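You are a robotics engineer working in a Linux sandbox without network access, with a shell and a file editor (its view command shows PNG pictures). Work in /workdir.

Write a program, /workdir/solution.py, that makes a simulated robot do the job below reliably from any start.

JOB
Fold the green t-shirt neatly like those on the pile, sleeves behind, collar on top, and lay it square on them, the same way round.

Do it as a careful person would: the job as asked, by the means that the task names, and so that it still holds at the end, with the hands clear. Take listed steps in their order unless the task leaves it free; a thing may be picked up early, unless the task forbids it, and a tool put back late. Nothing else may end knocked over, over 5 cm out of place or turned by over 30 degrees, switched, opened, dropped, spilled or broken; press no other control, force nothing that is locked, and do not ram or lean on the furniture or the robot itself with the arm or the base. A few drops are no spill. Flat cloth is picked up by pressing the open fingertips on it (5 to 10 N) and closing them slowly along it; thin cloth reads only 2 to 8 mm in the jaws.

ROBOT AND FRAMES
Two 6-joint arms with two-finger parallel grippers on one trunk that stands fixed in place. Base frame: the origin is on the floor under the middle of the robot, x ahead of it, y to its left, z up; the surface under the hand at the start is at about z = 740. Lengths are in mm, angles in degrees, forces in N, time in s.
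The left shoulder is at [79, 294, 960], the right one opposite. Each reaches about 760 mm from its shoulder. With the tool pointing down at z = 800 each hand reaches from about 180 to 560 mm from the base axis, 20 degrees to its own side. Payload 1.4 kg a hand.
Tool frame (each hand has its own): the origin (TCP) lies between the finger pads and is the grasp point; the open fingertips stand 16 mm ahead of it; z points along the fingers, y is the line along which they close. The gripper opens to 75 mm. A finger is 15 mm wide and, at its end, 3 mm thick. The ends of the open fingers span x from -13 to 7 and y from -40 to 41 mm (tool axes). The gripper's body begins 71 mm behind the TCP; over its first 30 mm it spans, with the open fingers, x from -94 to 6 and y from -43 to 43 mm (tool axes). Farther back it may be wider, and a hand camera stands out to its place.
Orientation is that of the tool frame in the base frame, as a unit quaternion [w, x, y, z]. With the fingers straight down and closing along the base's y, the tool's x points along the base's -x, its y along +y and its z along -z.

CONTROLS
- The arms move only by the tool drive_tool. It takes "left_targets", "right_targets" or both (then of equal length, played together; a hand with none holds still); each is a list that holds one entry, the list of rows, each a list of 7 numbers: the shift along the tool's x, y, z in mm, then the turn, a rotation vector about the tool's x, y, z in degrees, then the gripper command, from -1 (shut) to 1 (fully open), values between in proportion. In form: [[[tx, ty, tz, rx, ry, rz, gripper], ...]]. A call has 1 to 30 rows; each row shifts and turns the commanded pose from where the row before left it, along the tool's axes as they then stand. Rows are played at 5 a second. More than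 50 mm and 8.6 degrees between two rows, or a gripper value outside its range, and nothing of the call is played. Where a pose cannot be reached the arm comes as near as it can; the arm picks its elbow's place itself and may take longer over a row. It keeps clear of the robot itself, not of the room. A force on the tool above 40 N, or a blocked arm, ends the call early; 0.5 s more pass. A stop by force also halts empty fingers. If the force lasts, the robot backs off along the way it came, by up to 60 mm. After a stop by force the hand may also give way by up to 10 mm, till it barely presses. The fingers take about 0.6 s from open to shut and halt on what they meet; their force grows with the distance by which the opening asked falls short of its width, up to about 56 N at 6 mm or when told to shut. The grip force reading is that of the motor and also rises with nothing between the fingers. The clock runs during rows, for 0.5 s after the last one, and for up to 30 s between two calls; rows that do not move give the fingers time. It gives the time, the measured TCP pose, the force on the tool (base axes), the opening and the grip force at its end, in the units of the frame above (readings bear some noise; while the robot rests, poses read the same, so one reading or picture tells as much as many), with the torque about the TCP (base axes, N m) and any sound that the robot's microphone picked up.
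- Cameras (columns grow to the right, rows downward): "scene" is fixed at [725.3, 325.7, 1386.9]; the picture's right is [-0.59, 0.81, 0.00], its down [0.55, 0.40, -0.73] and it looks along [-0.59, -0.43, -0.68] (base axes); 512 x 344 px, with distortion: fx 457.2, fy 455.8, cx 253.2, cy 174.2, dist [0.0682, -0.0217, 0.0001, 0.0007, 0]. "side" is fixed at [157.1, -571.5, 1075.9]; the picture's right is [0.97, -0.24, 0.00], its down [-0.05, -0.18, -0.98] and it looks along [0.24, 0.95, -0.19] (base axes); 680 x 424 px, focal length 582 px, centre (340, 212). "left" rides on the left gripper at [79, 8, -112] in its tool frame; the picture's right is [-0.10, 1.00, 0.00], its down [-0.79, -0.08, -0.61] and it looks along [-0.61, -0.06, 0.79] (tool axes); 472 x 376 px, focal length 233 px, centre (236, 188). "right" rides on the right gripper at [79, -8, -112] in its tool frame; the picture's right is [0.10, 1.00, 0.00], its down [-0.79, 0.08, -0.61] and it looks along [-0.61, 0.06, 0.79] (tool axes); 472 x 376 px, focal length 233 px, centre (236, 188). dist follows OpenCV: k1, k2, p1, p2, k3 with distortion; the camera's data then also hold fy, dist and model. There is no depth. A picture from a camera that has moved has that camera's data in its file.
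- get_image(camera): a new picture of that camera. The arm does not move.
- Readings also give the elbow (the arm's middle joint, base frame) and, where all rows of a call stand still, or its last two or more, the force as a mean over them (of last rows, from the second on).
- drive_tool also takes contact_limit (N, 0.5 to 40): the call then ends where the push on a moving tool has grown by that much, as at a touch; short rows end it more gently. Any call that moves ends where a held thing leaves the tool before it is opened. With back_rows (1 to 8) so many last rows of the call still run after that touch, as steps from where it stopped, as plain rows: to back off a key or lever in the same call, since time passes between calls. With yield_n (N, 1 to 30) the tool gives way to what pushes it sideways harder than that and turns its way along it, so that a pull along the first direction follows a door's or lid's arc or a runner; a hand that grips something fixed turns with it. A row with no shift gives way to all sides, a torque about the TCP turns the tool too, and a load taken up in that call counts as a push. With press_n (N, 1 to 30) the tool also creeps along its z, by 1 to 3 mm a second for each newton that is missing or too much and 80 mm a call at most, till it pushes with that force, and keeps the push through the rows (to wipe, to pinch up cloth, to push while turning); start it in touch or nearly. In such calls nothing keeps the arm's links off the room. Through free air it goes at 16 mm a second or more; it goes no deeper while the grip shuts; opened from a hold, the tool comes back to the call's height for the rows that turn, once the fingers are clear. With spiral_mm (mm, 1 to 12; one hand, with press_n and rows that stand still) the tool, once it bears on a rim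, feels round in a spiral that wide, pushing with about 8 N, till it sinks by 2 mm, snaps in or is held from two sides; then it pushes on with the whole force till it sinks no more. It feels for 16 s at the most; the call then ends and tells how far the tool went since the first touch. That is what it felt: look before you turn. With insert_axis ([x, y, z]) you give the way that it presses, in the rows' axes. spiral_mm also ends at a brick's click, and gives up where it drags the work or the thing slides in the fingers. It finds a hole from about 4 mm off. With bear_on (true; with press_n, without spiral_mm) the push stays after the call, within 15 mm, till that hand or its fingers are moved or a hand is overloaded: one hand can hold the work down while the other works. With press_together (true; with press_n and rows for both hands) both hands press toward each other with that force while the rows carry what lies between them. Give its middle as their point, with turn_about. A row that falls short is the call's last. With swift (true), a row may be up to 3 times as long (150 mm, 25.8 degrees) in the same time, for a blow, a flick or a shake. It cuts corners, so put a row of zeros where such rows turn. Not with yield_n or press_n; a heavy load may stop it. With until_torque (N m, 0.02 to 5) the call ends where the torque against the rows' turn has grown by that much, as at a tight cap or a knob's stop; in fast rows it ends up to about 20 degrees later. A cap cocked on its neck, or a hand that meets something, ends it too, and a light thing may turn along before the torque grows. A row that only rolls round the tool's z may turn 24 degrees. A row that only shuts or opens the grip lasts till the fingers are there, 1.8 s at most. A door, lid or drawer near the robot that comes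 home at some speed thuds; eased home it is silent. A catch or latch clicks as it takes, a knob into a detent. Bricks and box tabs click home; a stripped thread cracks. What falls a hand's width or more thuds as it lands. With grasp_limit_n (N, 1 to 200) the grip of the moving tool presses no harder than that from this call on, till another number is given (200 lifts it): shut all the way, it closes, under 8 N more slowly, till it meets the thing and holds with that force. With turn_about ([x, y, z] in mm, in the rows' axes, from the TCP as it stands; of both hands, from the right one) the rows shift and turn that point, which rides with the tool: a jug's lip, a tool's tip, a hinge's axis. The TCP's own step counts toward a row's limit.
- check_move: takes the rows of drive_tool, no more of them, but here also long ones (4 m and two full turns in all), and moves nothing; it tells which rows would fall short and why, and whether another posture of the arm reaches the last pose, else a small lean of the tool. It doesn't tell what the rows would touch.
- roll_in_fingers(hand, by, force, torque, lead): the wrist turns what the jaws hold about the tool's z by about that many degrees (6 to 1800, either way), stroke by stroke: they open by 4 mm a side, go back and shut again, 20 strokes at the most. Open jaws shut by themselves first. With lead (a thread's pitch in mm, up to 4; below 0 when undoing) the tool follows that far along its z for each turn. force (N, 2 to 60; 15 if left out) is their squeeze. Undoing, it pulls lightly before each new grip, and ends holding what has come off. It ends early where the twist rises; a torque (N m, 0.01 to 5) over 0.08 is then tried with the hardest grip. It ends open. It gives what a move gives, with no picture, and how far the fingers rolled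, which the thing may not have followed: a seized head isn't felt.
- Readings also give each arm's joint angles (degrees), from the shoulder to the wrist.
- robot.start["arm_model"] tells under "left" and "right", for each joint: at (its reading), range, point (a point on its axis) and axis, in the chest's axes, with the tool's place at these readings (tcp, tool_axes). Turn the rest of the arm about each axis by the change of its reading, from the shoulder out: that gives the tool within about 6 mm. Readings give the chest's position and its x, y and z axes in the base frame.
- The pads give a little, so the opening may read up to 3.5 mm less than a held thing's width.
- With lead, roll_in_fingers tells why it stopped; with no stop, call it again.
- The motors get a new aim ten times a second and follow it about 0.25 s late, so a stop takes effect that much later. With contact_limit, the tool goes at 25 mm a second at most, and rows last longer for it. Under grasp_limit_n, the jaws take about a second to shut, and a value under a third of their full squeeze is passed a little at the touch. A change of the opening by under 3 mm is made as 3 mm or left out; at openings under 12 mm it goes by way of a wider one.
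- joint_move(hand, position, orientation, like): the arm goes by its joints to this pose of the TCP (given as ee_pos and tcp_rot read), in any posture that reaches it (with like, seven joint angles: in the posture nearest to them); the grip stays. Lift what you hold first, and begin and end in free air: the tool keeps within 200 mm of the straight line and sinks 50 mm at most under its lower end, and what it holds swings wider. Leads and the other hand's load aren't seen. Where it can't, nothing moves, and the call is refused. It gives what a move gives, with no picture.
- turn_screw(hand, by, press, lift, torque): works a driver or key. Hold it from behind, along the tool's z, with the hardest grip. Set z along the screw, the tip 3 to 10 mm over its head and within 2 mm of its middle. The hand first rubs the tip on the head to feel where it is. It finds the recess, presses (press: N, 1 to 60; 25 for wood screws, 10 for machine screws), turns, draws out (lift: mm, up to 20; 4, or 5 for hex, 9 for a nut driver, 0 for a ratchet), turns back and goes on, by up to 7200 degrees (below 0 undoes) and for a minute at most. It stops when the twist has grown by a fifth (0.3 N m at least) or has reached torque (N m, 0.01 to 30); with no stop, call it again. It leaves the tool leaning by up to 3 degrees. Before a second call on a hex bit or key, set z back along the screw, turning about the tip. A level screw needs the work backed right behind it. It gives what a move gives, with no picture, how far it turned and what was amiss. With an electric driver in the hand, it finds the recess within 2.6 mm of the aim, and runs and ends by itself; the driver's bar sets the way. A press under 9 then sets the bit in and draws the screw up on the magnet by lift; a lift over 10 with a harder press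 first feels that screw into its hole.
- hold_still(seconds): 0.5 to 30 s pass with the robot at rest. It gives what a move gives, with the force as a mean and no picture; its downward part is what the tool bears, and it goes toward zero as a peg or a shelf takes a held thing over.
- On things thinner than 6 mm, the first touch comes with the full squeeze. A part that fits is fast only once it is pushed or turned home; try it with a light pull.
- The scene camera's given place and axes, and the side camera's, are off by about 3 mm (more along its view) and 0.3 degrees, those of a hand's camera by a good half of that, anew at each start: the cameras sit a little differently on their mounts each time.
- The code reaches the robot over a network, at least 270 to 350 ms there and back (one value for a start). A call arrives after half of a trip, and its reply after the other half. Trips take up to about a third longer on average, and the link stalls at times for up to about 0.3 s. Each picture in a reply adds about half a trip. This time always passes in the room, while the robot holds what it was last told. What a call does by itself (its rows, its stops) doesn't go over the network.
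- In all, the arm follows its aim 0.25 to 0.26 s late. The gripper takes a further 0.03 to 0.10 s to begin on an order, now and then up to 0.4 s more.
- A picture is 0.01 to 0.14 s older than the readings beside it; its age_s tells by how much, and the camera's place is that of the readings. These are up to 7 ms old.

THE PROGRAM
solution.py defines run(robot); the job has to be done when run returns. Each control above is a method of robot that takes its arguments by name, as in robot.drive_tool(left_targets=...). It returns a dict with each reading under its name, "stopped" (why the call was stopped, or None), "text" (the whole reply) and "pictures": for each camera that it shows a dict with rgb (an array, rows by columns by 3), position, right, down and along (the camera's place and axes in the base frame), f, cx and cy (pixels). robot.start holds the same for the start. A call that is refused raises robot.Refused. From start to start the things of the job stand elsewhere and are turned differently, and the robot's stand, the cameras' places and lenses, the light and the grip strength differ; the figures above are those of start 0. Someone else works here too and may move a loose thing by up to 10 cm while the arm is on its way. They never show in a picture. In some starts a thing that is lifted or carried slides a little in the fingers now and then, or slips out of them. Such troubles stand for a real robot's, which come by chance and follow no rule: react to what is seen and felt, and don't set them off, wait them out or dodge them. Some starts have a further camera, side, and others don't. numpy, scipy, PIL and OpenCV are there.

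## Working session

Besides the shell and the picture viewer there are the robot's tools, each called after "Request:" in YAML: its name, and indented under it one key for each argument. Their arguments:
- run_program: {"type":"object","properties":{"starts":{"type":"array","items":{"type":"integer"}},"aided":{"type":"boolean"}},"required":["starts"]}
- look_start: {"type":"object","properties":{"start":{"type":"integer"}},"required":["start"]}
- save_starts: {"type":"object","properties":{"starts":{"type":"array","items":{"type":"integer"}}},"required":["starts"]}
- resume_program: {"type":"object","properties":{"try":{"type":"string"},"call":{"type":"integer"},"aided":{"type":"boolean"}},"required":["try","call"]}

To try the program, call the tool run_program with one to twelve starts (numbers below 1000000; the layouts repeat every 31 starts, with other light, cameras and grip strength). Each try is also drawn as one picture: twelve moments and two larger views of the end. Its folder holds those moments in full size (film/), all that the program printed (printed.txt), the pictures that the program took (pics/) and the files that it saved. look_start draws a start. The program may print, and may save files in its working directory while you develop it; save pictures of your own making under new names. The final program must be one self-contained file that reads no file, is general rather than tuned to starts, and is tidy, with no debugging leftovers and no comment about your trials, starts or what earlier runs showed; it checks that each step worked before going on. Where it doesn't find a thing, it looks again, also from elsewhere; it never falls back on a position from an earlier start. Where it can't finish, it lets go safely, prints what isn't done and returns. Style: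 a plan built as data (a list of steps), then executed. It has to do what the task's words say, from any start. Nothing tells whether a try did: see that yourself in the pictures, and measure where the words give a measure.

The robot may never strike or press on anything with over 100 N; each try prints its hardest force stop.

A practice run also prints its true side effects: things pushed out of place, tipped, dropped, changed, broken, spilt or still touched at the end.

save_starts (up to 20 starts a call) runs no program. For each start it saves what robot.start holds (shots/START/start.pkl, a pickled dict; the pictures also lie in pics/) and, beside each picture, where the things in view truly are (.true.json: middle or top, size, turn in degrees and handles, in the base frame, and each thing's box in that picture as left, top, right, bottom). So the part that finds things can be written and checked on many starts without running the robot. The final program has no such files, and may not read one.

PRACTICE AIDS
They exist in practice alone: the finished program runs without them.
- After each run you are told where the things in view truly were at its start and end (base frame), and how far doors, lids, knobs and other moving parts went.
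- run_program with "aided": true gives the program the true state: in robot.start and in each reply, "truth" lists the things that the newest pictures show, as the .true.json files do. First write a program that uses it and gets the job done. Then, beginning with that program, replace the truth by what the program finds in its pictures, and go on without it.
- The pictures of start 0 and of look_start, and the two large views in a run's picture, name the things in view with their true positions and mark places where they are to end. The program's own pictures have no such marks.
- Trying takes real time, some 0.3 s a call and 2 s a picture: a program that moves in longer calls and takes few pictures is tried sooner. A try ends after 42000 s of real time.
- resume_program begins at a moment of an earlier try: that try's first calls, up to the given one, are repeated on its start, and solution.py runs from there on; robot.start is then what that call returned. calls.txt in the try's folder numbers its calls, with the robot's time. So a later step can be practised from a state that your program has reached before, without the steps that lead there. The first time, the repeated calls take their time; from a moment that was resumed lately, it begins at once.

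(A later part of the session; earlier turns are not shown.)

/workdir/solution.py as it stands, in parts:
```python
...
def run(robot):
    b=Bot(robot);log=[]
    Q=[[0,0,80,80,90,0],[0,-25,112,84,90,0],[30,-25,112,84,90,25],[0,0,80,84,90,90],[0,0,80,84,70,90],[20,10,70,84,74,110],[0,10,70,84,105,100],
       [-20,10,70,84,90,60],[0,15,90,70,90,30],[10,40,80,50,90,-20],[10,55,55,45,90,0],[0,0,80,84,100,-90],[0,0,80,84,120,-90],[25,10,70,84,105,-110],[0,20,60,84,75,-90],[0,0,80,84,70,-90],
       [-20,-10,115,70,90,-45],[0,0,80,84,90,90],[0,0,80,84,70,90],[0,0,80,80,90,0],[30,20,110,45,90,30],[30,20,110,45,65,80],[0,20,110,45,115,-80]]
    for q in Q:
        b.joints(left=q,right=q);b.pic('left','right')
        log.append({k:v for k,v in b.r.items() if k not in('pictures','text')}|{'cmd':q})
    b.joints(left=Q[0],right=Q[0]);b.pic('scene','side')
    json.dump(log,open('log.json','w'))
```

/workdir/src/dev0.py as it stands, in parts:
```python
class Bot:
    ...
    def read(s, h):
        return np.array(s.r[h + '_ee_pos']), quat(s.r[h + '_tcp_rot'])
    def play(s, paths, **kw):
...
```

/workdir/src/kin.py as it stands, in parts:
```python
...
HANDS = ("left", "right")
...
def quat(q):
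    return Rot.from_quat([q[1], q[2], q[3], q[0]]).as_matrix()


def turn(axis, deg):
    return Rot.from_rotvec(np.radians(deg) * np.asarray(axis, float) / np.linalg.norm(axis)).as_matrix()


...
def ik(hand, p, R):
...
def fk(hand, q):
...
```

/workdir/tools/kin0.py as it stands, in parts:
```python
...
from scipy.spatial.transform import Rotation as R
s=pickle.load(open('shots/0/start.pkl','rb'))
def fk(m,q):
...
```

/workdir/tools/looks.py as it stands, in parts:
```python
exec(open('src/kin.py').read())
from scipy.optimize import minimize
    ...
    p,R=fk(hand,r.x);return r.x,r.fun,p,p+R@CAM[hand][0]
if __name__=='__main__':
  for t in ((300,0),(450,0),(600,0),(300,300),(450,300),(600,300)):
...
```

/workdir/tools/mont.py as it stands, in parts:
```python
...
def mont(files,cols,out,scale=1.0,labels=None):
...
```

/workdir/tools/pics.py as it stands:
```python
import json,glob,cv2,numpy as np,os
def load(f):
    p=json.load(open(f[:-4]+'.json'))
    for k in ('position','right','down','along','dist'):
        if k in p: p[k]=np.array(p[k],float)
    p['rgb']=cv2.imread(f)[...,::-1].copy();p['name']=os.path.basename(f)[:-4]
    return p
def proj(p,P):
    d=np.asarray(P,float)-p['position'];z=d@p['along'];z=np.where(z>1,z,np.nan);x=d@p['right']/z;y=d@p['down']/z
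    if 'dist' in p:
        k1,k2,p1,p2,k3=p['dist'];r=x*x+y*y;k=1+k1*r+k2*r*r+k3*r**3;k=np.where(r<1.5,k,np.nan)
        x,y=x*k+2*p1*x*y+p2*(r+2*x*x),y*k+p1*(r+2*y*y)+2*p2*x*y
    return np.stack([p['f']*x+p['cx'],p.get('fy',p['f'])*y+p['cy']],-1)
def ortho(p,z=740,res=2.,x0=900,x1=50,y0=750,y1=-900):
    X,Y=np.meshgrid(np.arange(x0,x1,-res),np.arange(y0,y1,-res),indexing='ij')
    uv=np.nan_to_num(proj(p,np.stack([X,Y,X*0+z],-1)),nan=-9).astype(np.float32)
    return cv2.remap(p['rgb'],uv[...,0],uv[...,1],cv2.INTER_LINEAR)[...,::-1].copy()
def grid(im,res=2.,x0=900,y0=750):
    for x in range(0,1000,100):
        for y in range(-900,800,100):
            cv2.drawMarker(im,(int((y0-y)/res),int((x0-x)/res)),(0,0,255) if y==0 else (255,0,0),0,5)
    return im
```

View /workdir/v/a.png

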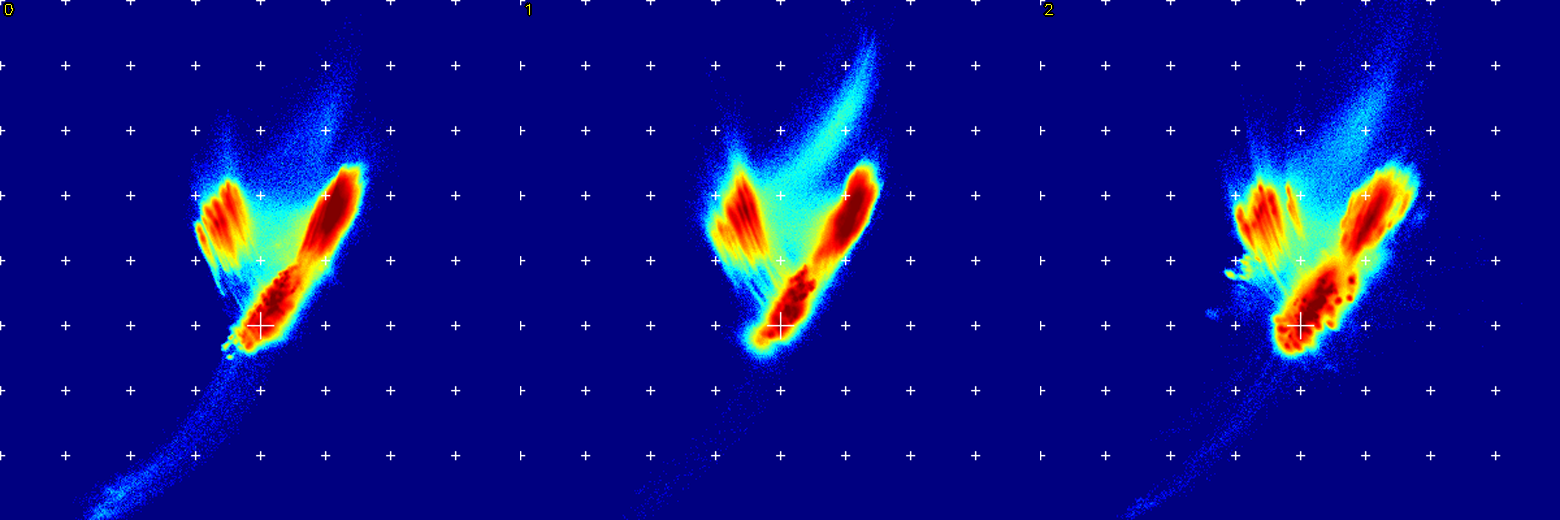

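```bash
cd /workdir; cat > tools/cal0.py <<'E'
import sys;sys.path.insert(0,'tools')
from pics import *;from mont import mont
exec(open('src/kin.py').read())
from scipy import ndimage as ndi
import pickle
np.set_printoptions(precision=2,suppress=True,linewidth=200)
POLY=np.array([(172,160),(178,178),(177,300),(238,298),(240,270),(308,265),(297,150),(322,175),(395,225),(432,275),(385,340),(385,376),(115,376),(115,335),(66,275),(110,230),(152,192)])
def free(h,shape):
    m=np.zeros(shape[:2],np.uint8)
    if h in HANDS:
        P=POLY.copy()
        if h=='right': P[:,0]=471-P[:,0]
        cv2.fillPoly(m,[P],1);m=cv2.dilate(m,np.ones((15,15),np.uint8))
    return m==0
def chroma(rgb):
    im=cv2.GaussianBlur(rgb.astype(np.float32),(0,0),.8)+4
    return np.log(im[...,0]/im[...,1]),np.log(im[...,2]/im[...,1]),im
def woodcol(rgb):
    a,b,im=chroma(rgb);k=(a>.1)&(b<-.2)&(im[...,1]>50)
    return np.median(a[k]),np.median(b[k])
def edges(p,h,wc):
    a,b,im=chroma(p['rgb']);a=a-wc[0];b=b-wc[1];fr=free(h,a.shape)
    green=(a<-.2)&(b<.16)&(a+.0*b<-.2)&(a-b*-.7<-.2)
    wood=(a>-.14)&(b-a*.7<.2)&(im[...,1]>25)&fr
    wood=cv2.morphologyEx(wood.astype(np.uint8),cv2.MORPH_OPEN,np.ones((5,5),np.uint8))
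    n,lab,st,_=cv2.connectedComponentsWithStats(wood)
    wood=np.isin(lab,[i for i in range(1,n) if st[i,4]>1500])
    green=cv2.morphologyEx(green.astype(np.uint8),cv2.MORPH_OPEN,np.ones((4,4),np.uint8))
    bad=cv2.dilate(green|(~fr).astype(np.uint8),np.ones((9,9),np.uint8))>0
    bad[:5]=bad[-5:]=True;bad[:,:5]=bad[:,-5:]=True
    s=im[...,0]-im[...,2]*np.exp(wc[0]-wc[1]-.46)
    P=[];N=[]
    for c in cv2.findContours(wood.astype(np.uint8),cv2.RETR_EXTERNAL,cv2.CHAIN_APPROX_NONE)[0]:
        c=c[:,0].astype(float);t=np.roll(c,-6,0)-np.roll(c,6,0);L=np.linalg.norm(t,axis=1)
        straight=np.linalg.norm(np.roll(c,-6,0)+np.roll(c,6,0)-2*c,axis=1)<2.5
        k=straight&~bad[c[:,1].astype(int),c[:,0].astype(int)]&(np.arange(len(c))%6==0)&(L>8)
        P.append(c[k]);N.append(np.c_[-t[k,1],t[k,0]]/L[k,None])
    if not P: return np.zeros((0,2)),np.zeros((0,2))
    P=np.vstack(P);N=np.vstack(N);o=np.arange(-4,4.01,.25);T=np.c_[N[:,1],-N[:,0]]
    pr=sum(ndi.map_coordinates(s,(P[:,None]+N[:,None]*o[:,None]+T[:,None]*j)[...,::-1].transpose(2,0,1),order=1) for j in (-2,0,2))
    g=np.clip(-np.gradient(pr,axis=1),0,None);g=np.clip(g-.5*g.max(1,keepdims=True),0,None)+1e-9
    return P+N*((g*o).sum(1)/g.sum(1))[:,None],N
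def rays(p,uv):
    K=np.array([[p['f'],0,p['cx']-.5],[0,p.get('fy',p['f']),p['cy']-.5],[0,0,1]])
    if len(uv)==0: return np.zeros((0,3))
    xy=cv2.undistortPoints(uv.reshape(-1,1,2).astype(float),K,p.get('dist',np.zeros(5)))[:,0]
    return np.c_[xy,np.ones(len(xy))]
def campose(p):
    A=np.array([p['right'],p['down'],p['along']]).T;U,_,V=np.linalg.svd(A);return p['position'].copy(),U@V
s0=pickle.load(open('shots/0/start.pkl','rb'));MOUNT={}
for h in HANDS:
    c,A=campose(s0['pictures'][h]);R=quat(s0[h+'_tcp_rot']);MOUNT[h]=(R.T@(c-s0[h+'_ee_pos']),R.T@A)
def qof(h,p):
    c,A=campose(p);R=A@MOUNT[h][1].T;return ik(h,c-R@MOUNT[h][0],R)[0]
def cam(h,q,m):
    p,R=fk(h,q);return p+R@(MOUNT[h][0]+m[:3]),R@Rot.from_rotvec(m[3:],degrees=True).as_matrix()@MOUNT[h][1]
def lines(t):
    x0,x1,y0,y1,yaw=t;Z=turn([0,0,1],yaw);o=np.array([500,0,740.])
    return [o+Z@[x0-500,0,0],o+Z@[x1-500,0,0],o+Z@[0,y0,0],o+Z@[0,y1,0]],[Z[:,1],-Z[:,1],-Z[:,0],Z[:,0]]
def res(c,A,d,t,f):
    a,u=map(np.array,lines(t));n=np.cross(u,a-c);n/=np.linalg.norm(n,axis=1,keepdims=True)
    return f*(d@A.T)@n.T
def load_run(run):
    V=[];wc={}
    for f in sorted(glob.glob(run+'/pics/*.png')):
        p=load(f);h=p['name'].split('_')[1]
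        if h=='side' or (p['name'][:3]=='000'and h=='scene'): continue
        if h not in wc: wc[h]=woodcol(p['rgb'])
        P,N=edges(p,h,wc[h]);d=rays(p,P);d2=rays(p,P+N)
        V.append(dict(p=p,h=h,P=P,d=d/np.linalg.norm(d,axis=1,keepdims=True),d2=d2/np.linalg.norm(d2,axis=1,keepdims=True),q=qof(h,p) if h in HANDS else None))
    return V
def solve(V,play=.02,feat=None,nf=0,fs=1.):
    n=5+24+6+6*len(V)+2*nf;x=np.zeros(n);x[:5]=[200,900,-690,610,0];x0=x.copy()
    sig=np.r_[100,100,150,150,3,np.tile([1,1,1,2,2,4,1,1,1,.12,.12,.12],2),2,2,2,.2,.2,.2,np.tile(play*np.ones(6),len(V)),np.full(2*nf,fs)]
    def idx(i):
        v=V[i]
        if v['h']=='scene': return np.r_[0:5,29:35]
        k=HANDS.index(v['h']);return np.r_[0:5,5+12*k:17+12*k,35+6*i:41+6*i,35+6*len(V)+nf*k:35+6*len(V)+nf*k+nf]
    def pose(v,z):
        if v['h']=='scene':
            c,A=campose(v['p']);return c+z[5:8],Rot.from_rotvec(z[8:11],degrees=True).as_matrix()@A
        return cam(v['h'],v['q']+z[5:11]+z[17:23]+(feat(v)@z[23:] if nf else 0),z[11:17])
    for sc in (40,30,20,10,5,3,2,1,1,.7,.7,.7):
        H=np.diag(1/sig**2);g=(x-x0)/sig**2;rs=[]
        for i,v in enumerate(V):
            ii=idx(i);z=x[ii];c,A=pose(v,z);v['pose']=(c,A);f=v['p']['f']
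            if len(v['d'])==0: continue
            r=res(c,A,v['d'],z[:5],f);out=res(c,A,v['d2'],z[:5],f)-r
            cost=np.abs(r)+1e3*(out<.6*np.abs(out).max());k=cost.argmin(1);j=np.arange(len(k));r0=r[j,k];w=1/(1+(cost[j,k]/sc)**2)**2/max(sc,1)**2
            v['r']=np.where(cost[j,k]<500,r0,np.nan);v['k']=k;rs.append(cost[j,k]);J=[]
            for m in range(len(ii)):
                e=z.copy();e[m]+=1e-3;J.append((res(*pose(v,e),v['d'],e[:5],f)[j,k]-r0)/1e-3)
            J=np.array(J).T;H[np.ix_(ii,ii)]+=J.T@(J*w[:,None]);g[ii]+=J.T@(w*r0)
        x-=np.linalg.solve(H,g)
    rs=np.concatenate(rs)
    return x,rs,np.sqrt(np.diag(np.linalg.inv(H)))
if __name__=='__main__':
  for st in sys.argv[1:]:
    V=load_run(f'runs/007_start{st}');x,rs,sd=solve(V)
    print(st,'table',x[:5],x[1]-x[0],x[3]-x[2],'med',np.median(rs[rs<5]),'rms',np.sqrt(np.mean(rs[rs<5]**2)),(rs<5).mean(),(rs<1).mean());print(x[5:17],x[17:29],x[29:35],sep='\n')
    out=[]
    for v in V[2:42:2]+V[-1:]:
        im=v['p']['rgb'][...,::-1].copy()
        for P,r in zip(v['P'],v.get('r',[])): cv2.circle(im,tuple(P.round().astype(int)),2,(0,0,0) if not abs(r)<5 else (0,255,0) if abs(r)<.7 else (0,0,255) if r>0 else (255,0,0),-1)
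        out.append(im)
    mont(out,6,'v/a.png',.62)
E
time python3 tools/cal0.py 31 11 19 23 24 0
```

```text
31 table [ 198.    890.33 -706.45  593.14   -0.39] 692.3336510146689 1299.5950459401497 med 0.2038234027299532 rms 0.7654866884577687 0.8829509148997967 0.7984316003485332
[ 0.28  0.52 -0.42 -0.85 -1.12  6.06  2.59 -2.12 -4.04  0.05 -0.3   0.06]
[-0.12  0.71 -0.43  0.65  1.6   0.24  1.2  -1.17 -1.83 -0.16 -0.08  0.03]
[ 0.13 -0.   -0.1  -0.32 -0.02 -0.39]
11 table [ 240.61  938.18 -856.11  455.75    0.63] 697.5755707333851 1311.8582511758195 med 0.20703939143444983 rms 1.1247285354443184 0.8603051151660186 0.7397547113371223
[-0.1  -0.03  0.03  1.58  1.88  3.74  1.56  1.84 -2.59  0.03 -0.18 -0.06]
[ 0.11  0.63  0.03  0.03 -1.43 -3.42 -1.61  0.39 -2.79 -0.17 -0.17 -0.01]
[-0.88 -0.01  0.88  0.3   0.18  0.31]
19 table [ 149.4   846.33 -649.2   655.97    0.31] 696.9283366213937 1305.1661838805358 med 0.17076542236085152 rms 0.5234525208310881 0.7668838862559242 0.735781990521327
[-0.26  0.78 -0.81  0.    0.54  3.19  0.82  1.04 -0.44 -0.02 -0.11 -0.03]
[ 0.22  0.94 -1.41 -0.36 -0.94 -0.08  0.21 -0.06 -2.74 -0.02 -0.2   0.  ]
[-0.64 -0.    0.48  0.1   0.13  0.14]
23 table [ 204.15  898.07 -728.19  575.55    2.92] 693.917832370857 1303.7429508955397 med 0.2156316393097004 rms 0.9058430382253442 0.7403427986697365 0.6612944487081095
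[-3.06  0.76 -0.53  1.25 -0.24 -1.88  0.31  0.49 -0.3   0.02 -0.21 -0.01]
[ 3.17  0.96 -1.19 -4.14  0.37  1.29  2.53 -0.34 -3.98 -0.06 -0.06  0.01]
[ 2.41  0.57 -1.32  0.31 -0.24  0.25]
24 table [ 143.7   839.68 -656.94  640.74   -0.88] 695.9807321691757 1297.6845042503128 med 0.18809381013034324 rms 0.6693504161358366 0.7446504992867332 0.7018544935805991
[ 1.33  0.75 -0.76 -0.32  0.38  5.65  0.41  1.15 -2.59 -0.   -0.25 -0.04]
[-1.52  0.87 -0.92  2.45 -2.68  2.8  -0.71 -0.57 -1.04 -0.01 -0.1   0.02]
[ 0.22 -0.   -0.21 -0.41 -0.04 -0.42]
0 table [ 196.99  891.78 -708.99  592.48   -0.51] 694.7866064960845 1301.46785371553 med 0.18198966990015095 rms 0.7537554678162629 0.83157602663707 0.7666481687014428
[ 0.44  0.59 -0.69 -0.81 -1.07  6.04  0.75  0.16 -3.55 -0.09 -0.28 -0.01]
[-0.17  0.69 -0.5   0.73  1.61 -0.03 -0.23 -1.12 -1.73  0.02 -0.12  0.03]
[ 0.65 -0.72  0.61 -0.45 -0.03 -0.15]
real	0m11.545s
user	0m12.249s
sys	0m0.219s
```

View /workdir/v/a.png

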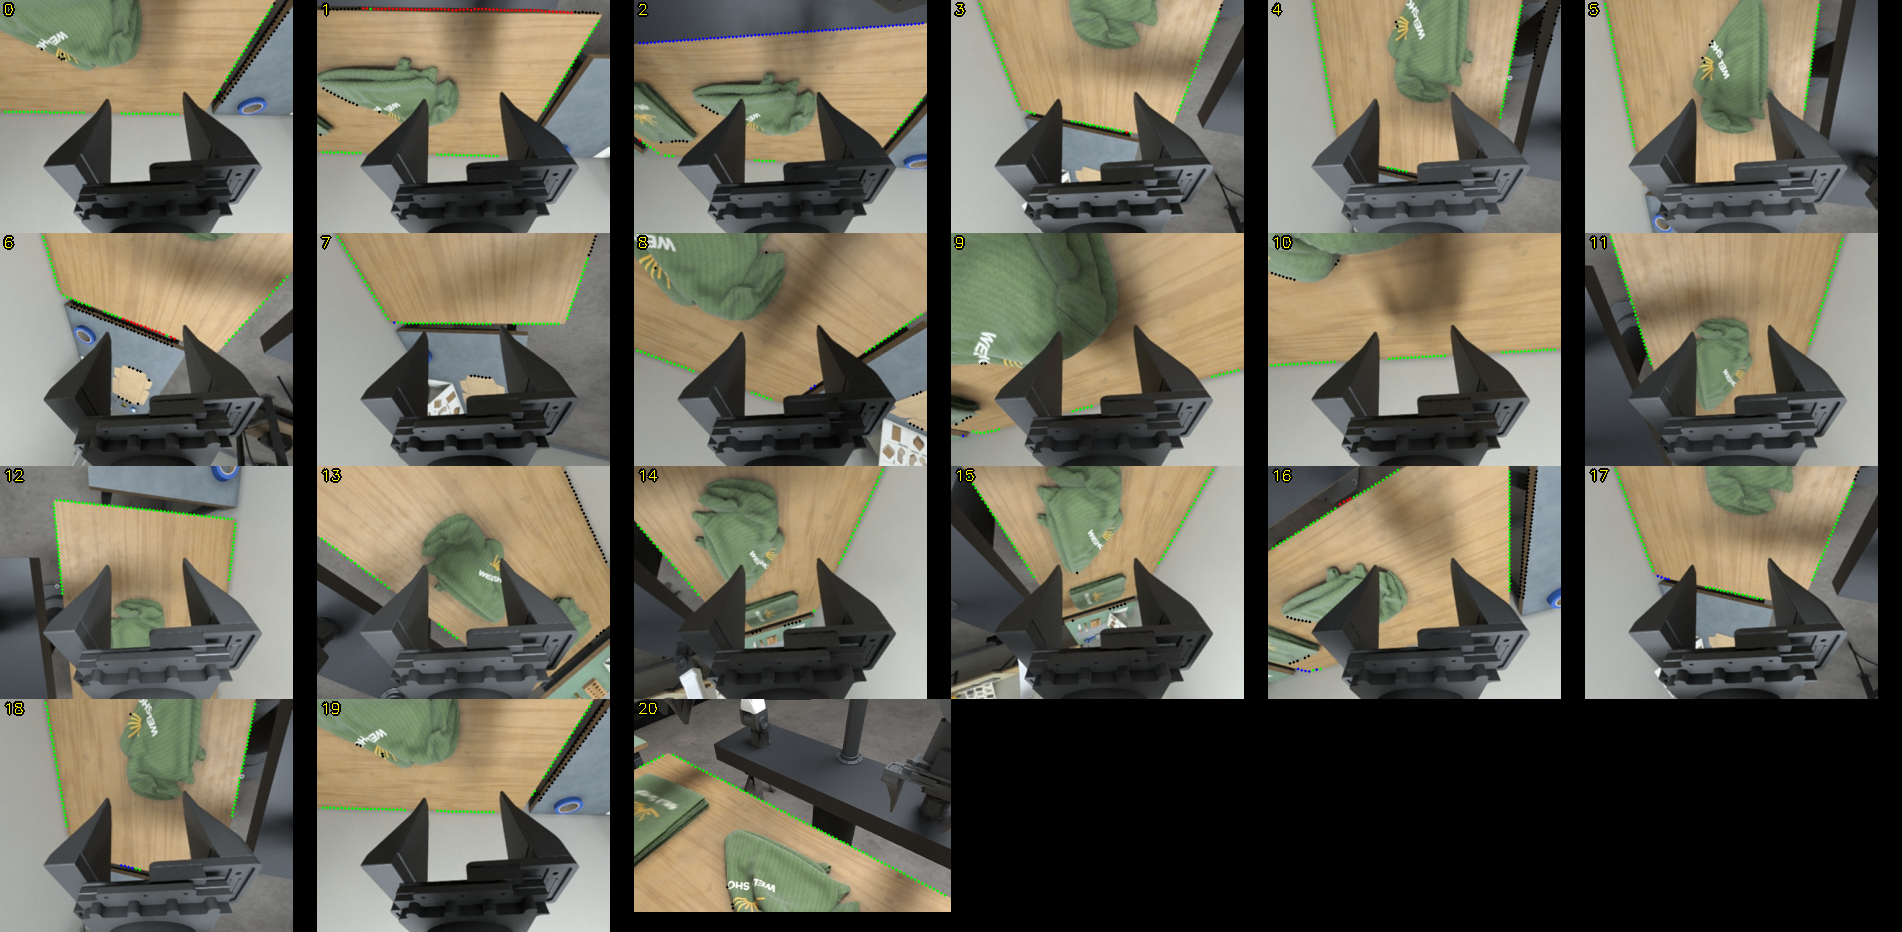

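```bash
cd /workdir; cat > tools/cal1.py <<'E'
import cal0;from cal0 import *
src=open('tools/cal0.py').read()
src=src[src.index('def solve'):src.index("if __name__")].replace("150,150,3,","150,150,.2,").replace("[1,1,1,2,2,4,1,1,1,.12,.12,.12]","[.5,.7,.7,2,2,4,1,1,1,.12,.12,.12]")
exec(src)
def feat(v):
    q=v['q'];h=v['h']
    def U(q):
        a2,a3,a4=np.radians(np.cumsum(q[1:4]));e=264*np.cos(a2);j=e+245*np.cos(a3)+60*np.sin(a3);p,R=fk(h,q)
        return 1.3*e/2+1.0*(e+j)/2+.45*j+.4*(j+74*np.cos(a4))+.75*(p-R@[44,0,100.])[2]
    t=np.array([-(U(q+d*.01)-U(q-d*.01))/np.radians(.02)*9.81e-3 for d in np.eye(6)])
    v['t']=t
    F=np.zeros((6,6));F[1,0]=t[1]/8;F[2,1]=t[2]/5;F[3,2]=t[3];F[4,3]=t[4];F[3,4]=np.tanh(t[3]*10);F[4,5]=np.tanh(t[4]*10)
    return F
for st in (0,31,11,19,23,24):
    V=[v for v in load_run(f'runs/007_start{st}') if v['h']=='scene' or v['p']['position'][0]>250]
    for v in V:
        if v['h']!='scene': v['F']=feat(v)
    for nf in (0,6):
        x,rs,sd=solve(V,.02,lambda v:v['F'],nf)
        print(st,'table',x[:5],(x[1]-x[0]).round(1),(x[3]-x[2]).round(1),'med %.3f'%np.median(rs[rs<5]),'%.2f'%(rs<1).mean(),x[29:35]);print('  ',x[5:17],x[-12:-6] if nf else '');print('  ',x[17:29],x[-6:] if nf else '')
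print(np.array([v['t'] for v in V if v['h']=='left'])[:,1:].T)
E
cd /workdir; PYTHONPATH=tools python3 tools/cal1.py
```

```text
Traceback (most recent call last):
  File "/workdir/tools/cal1.py", line 1, in <module>
    import cal0;from cal0 import *
    ^^^^^^^^^^^
  File "/workdir/tools/cal0.py", line 2, in <module>
    from pics import *;from mont import mont
    ^^^^^^^^^^^^^^^^^^
  File "/workdir/tools/pics.py", line 1, in <module>
    import json,glob,cv2,numpy as np,os
ModuleNotFoundError: No module named 'cv2'
```

```bash
cd /workdir; echo $PYTHONPATH; python3 tools/cal1.py
```

```text
0 table [ 197.21  891.57 -707.7   593.21   -0.36] 694.4 1300.9 med 0.145 0.84 [ 0.57 -0.77  0.76 -0.4  -0.01 -0.05]
   [ 0.29  0.51 -0.57 -0.82 -1.08  6.06  0.84  0.31 -3.56 -0.07 -0.28 -0.01] 
   [ 0.01  0.78 -0.65  0.75  1.58 -0.07 -0.45 -0.85 -1.09  0.04 -0.11  0.03] 
0 table [ 194.81  892.07 -704.26  592.34   -0.27] 697.3 1296.6 med 0.110 0.84 [-0.14 -0.55  0.99 -0.29  0.1  -0.05]
   [ 0.22 -1.26  0.48 -0.48 -1.14  6.08 -0.08  0.2  -1.02 -0.1  -0.13 -0.01] [ 0.58 -0.32  0.07 -0.09 -0.04  0.33]
   [ 0.12 -0.21  0.06  0.76  1.5  -0.02 -0.03 -0.73 -0.66  0.06 -0.01  0.02] [ 0.24 -0.18  0.26  0.04 -0.01  0.34]
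31 table [ 198.52  889.84 -705.75  593.62   -0.27] 691.3 1299.4 med 0.172 0.86 [ 0.21 -0.   -0.17 -0.26 -0.04 -0.33]
   [ 0.15  0.45 -0.28 -0.9  -1.15  6.05  2.37 -1.97 -3.69  0.07 -0.29  0.06] 
   [ 0.03  0.78 -0.56  0.67  1.6   0.2   0.97 -0.72 -0.91 -0.14 -0.06  0.02] 
31 table [ 196.14  891.16 -700.78  592.76   -0.12] 695.0 1293.5 med 0.127 0.87 [-0.21  0.    0.17 -0.2   0.04 -0.24]
   [ 0.03 -1.51  0.52 -0.1  -1.23  6.09  1.44 -2.27 -0.99  0.02 -0.1   0.07] [ 0.59  0.03  0.34 -0.07 -0.58  0.39]
   [ 0.19 -0.27  0.29  0.58  1.49  0.24  1.37 -0.68 -0.77 -0.11  0.05  0.02] [ 0.24 -0.25  0.36 -0.07 -0.03  0.43]
11 table [ 242.59  939.62 -858.27  453.24    0.27] 697.0 1311.5 med 0.153 0.80 [-0.3  -0.    0.3   0.15  0.06  0.15]
   [ 0.22  0.6  -0.59  1.52  1.86  3.67  1.66  1.59 -2.    0.01 -0.18 -0.05] 
   [-0.26  0.5   0.03  0.13 -1.45 -3.48 -0.96  0.84 -1.49 -0.14 -0.18 -0.03] 
11 table [ 240.63  941.22 -858.48  451.74    0.23] 700.6 1310.2 med 0.121 0.81 [-0.61 -0.    0.61  0.13  0.12  0.14]
   [ 0.28 -0.93  0.27  1.49  1.81  3.7   0.63  1.26 -0.77 -0.04 -0.03 -0.04] [ 0.33  0.24  0.79 -1.37 -0.45  0.51]
   [-0.28 -0.75  0.53  0.04 -1.47 -3.48 -0.99  0.86 -0.52 -0.13 -0.16 -0.03] [ 0.36  0.21  0.04 -0.18  0.1   0.19]
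19 table [ 149.94  846.76 -649.56  654.81    0.22] 696.8 1304.4 med 0.148 0.81 [-0.52 -0.    0.39  0.07  0.1   0.09]
   [-0.14  0.82 -0.83 -0.07  0.54  3.22  0.18  0.87 -0.32 -0.04 -0.04 -0.03] 
   [ 0.15  0.89 -1.37 -0.37 -0.97 -0.09  0.24 -0.29 -2.35 -0.04 -0.21  0.01] 
19 table [ 148.21  844.51 -647.71  650.45    0.12] 696.3 1298.2 med 0.120 0.81 [-0.81 -0.    0.6   0.02  0.16  0.03]
   [-0.01  0.32 -0.05 -0.27  0.42  3.23  0.19  0.68  0.11 -0.07  0.05 -0.02] [ 0.09 -0.34  0.33  0.44  0.05  0.2 ]
   [ 0.04 -0.4   0.03  0.01 -1.01 -0.1  -0.7  -0.51 -0.23 -0.05 -0.05  0.02] [ 0.43 -0.75  0.35  0.17 -0.29  0.32]
23 table [ 193.06  886.38 -747.56  558.26    0.65] 693.3 1305.8 med 0.236 0.62 [-0.66  0.17 -0.91  0.19  0.14  0.08]
   [-0.78  0.89 -0.65  1.2  -0.22 -1.9  -0.25  0.48  0.04  0.02 -0.18 -0.01] 
   [ 0.88 -0.94 -1.23 -1.35  0.27  1.19  1.09 -0.79 -1.65 -0.04  0.09  0.02] 
23 table [ 195.67  892.8  -744.83  554.89    0.42] 697.1 1299.7 med 0.129 0.68 [-0.79  0.54 -0.43  0.25  0.04  0.27]
   [-0.58  1.04 -0.36  0.65 -0.32 -1.93 -0.45 -0.36  0.13 -0.06 -0.06  0.01] [-0.04 -0.64  0.3   0.52  0.36  0.15]
   [ 0.67 -3.92 -0.01 -1.12  0.2   1.3   2.74 -0.49 -1.91 -0.05  0.04  0.01] [ 1.39  1.45 -0.23 -0.12 -1.61  0.45]
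24 table [ 145.65  841.9  -652.6   643.89   -0.42] 696.3 1296.5 med 0.165 0.78 [ 0.05 -0.   -0.05 -0.19 -0.01 -0.2 ]
   [ 0.9   0.74 -0.77 -0.28  0.35  5.64  0.31  1.38 -2.74  0.02 -0.22 -0.05] 
   [-0.97  0.68 -0.58  1.95 -2.74  2.76 -1.26 -0.83  0.2  -0.04 -0.07  0.03] 
24 table [ 141.79  838.93 -648.33  642.16   -0.33] 697.1 1290.5 med 0.125 0.80 [-0.68  0.    0.66 -0.15  0.14 -0.16]
   [ 0.83 -1.09  0.49  0.59  0.28  5.67 -0.39  1.36 -0.42 -0.   -0.11 -0.05] [ 0.62 -0.45  0.16 -0.05 -0.53  0.35]
   [-0.93  0.78 -0.46  2.37 -2.86  2.79 -0.86 -0.16 -0.1   0.05  0.06  0.01] [ 0.04 -0.73  0.44  0.45  0.12  0.32]
[[ 5.02  5.07  6.49  6.51  6.54  7.4  10.54 12.54  5.24  5.21  6.54  7.97  5.2   5.04  5.05  7.65  7.64]
 [ 5.12  5.12  5.12  5.12  5.13  5.33  5.22  5.72  5.14  5.11  5.12  5.11  5.12  5.14  5.13  4.78  4.77]
 [ 0.36  0.36  0.36  0.36  0.37  0.13  0.23  0.56  0.36  0.34  0.36  0.37  0.37  0.37  0.36  0.11  0.1 ]
 [-0.    0.16  0.13 -0.12 -0.    0.    0.   -0.   -0.08 -0.23 -0.12  0.12  0.15  0.    0.16  0.2  -0.2 ]
 [-0.   -0.    0.   -0.   -0.   -0.   -0.   -0.   -0.   -0.   -0.   -0.   -0.   -0.   -0.   -0.   -0.  ]]
```

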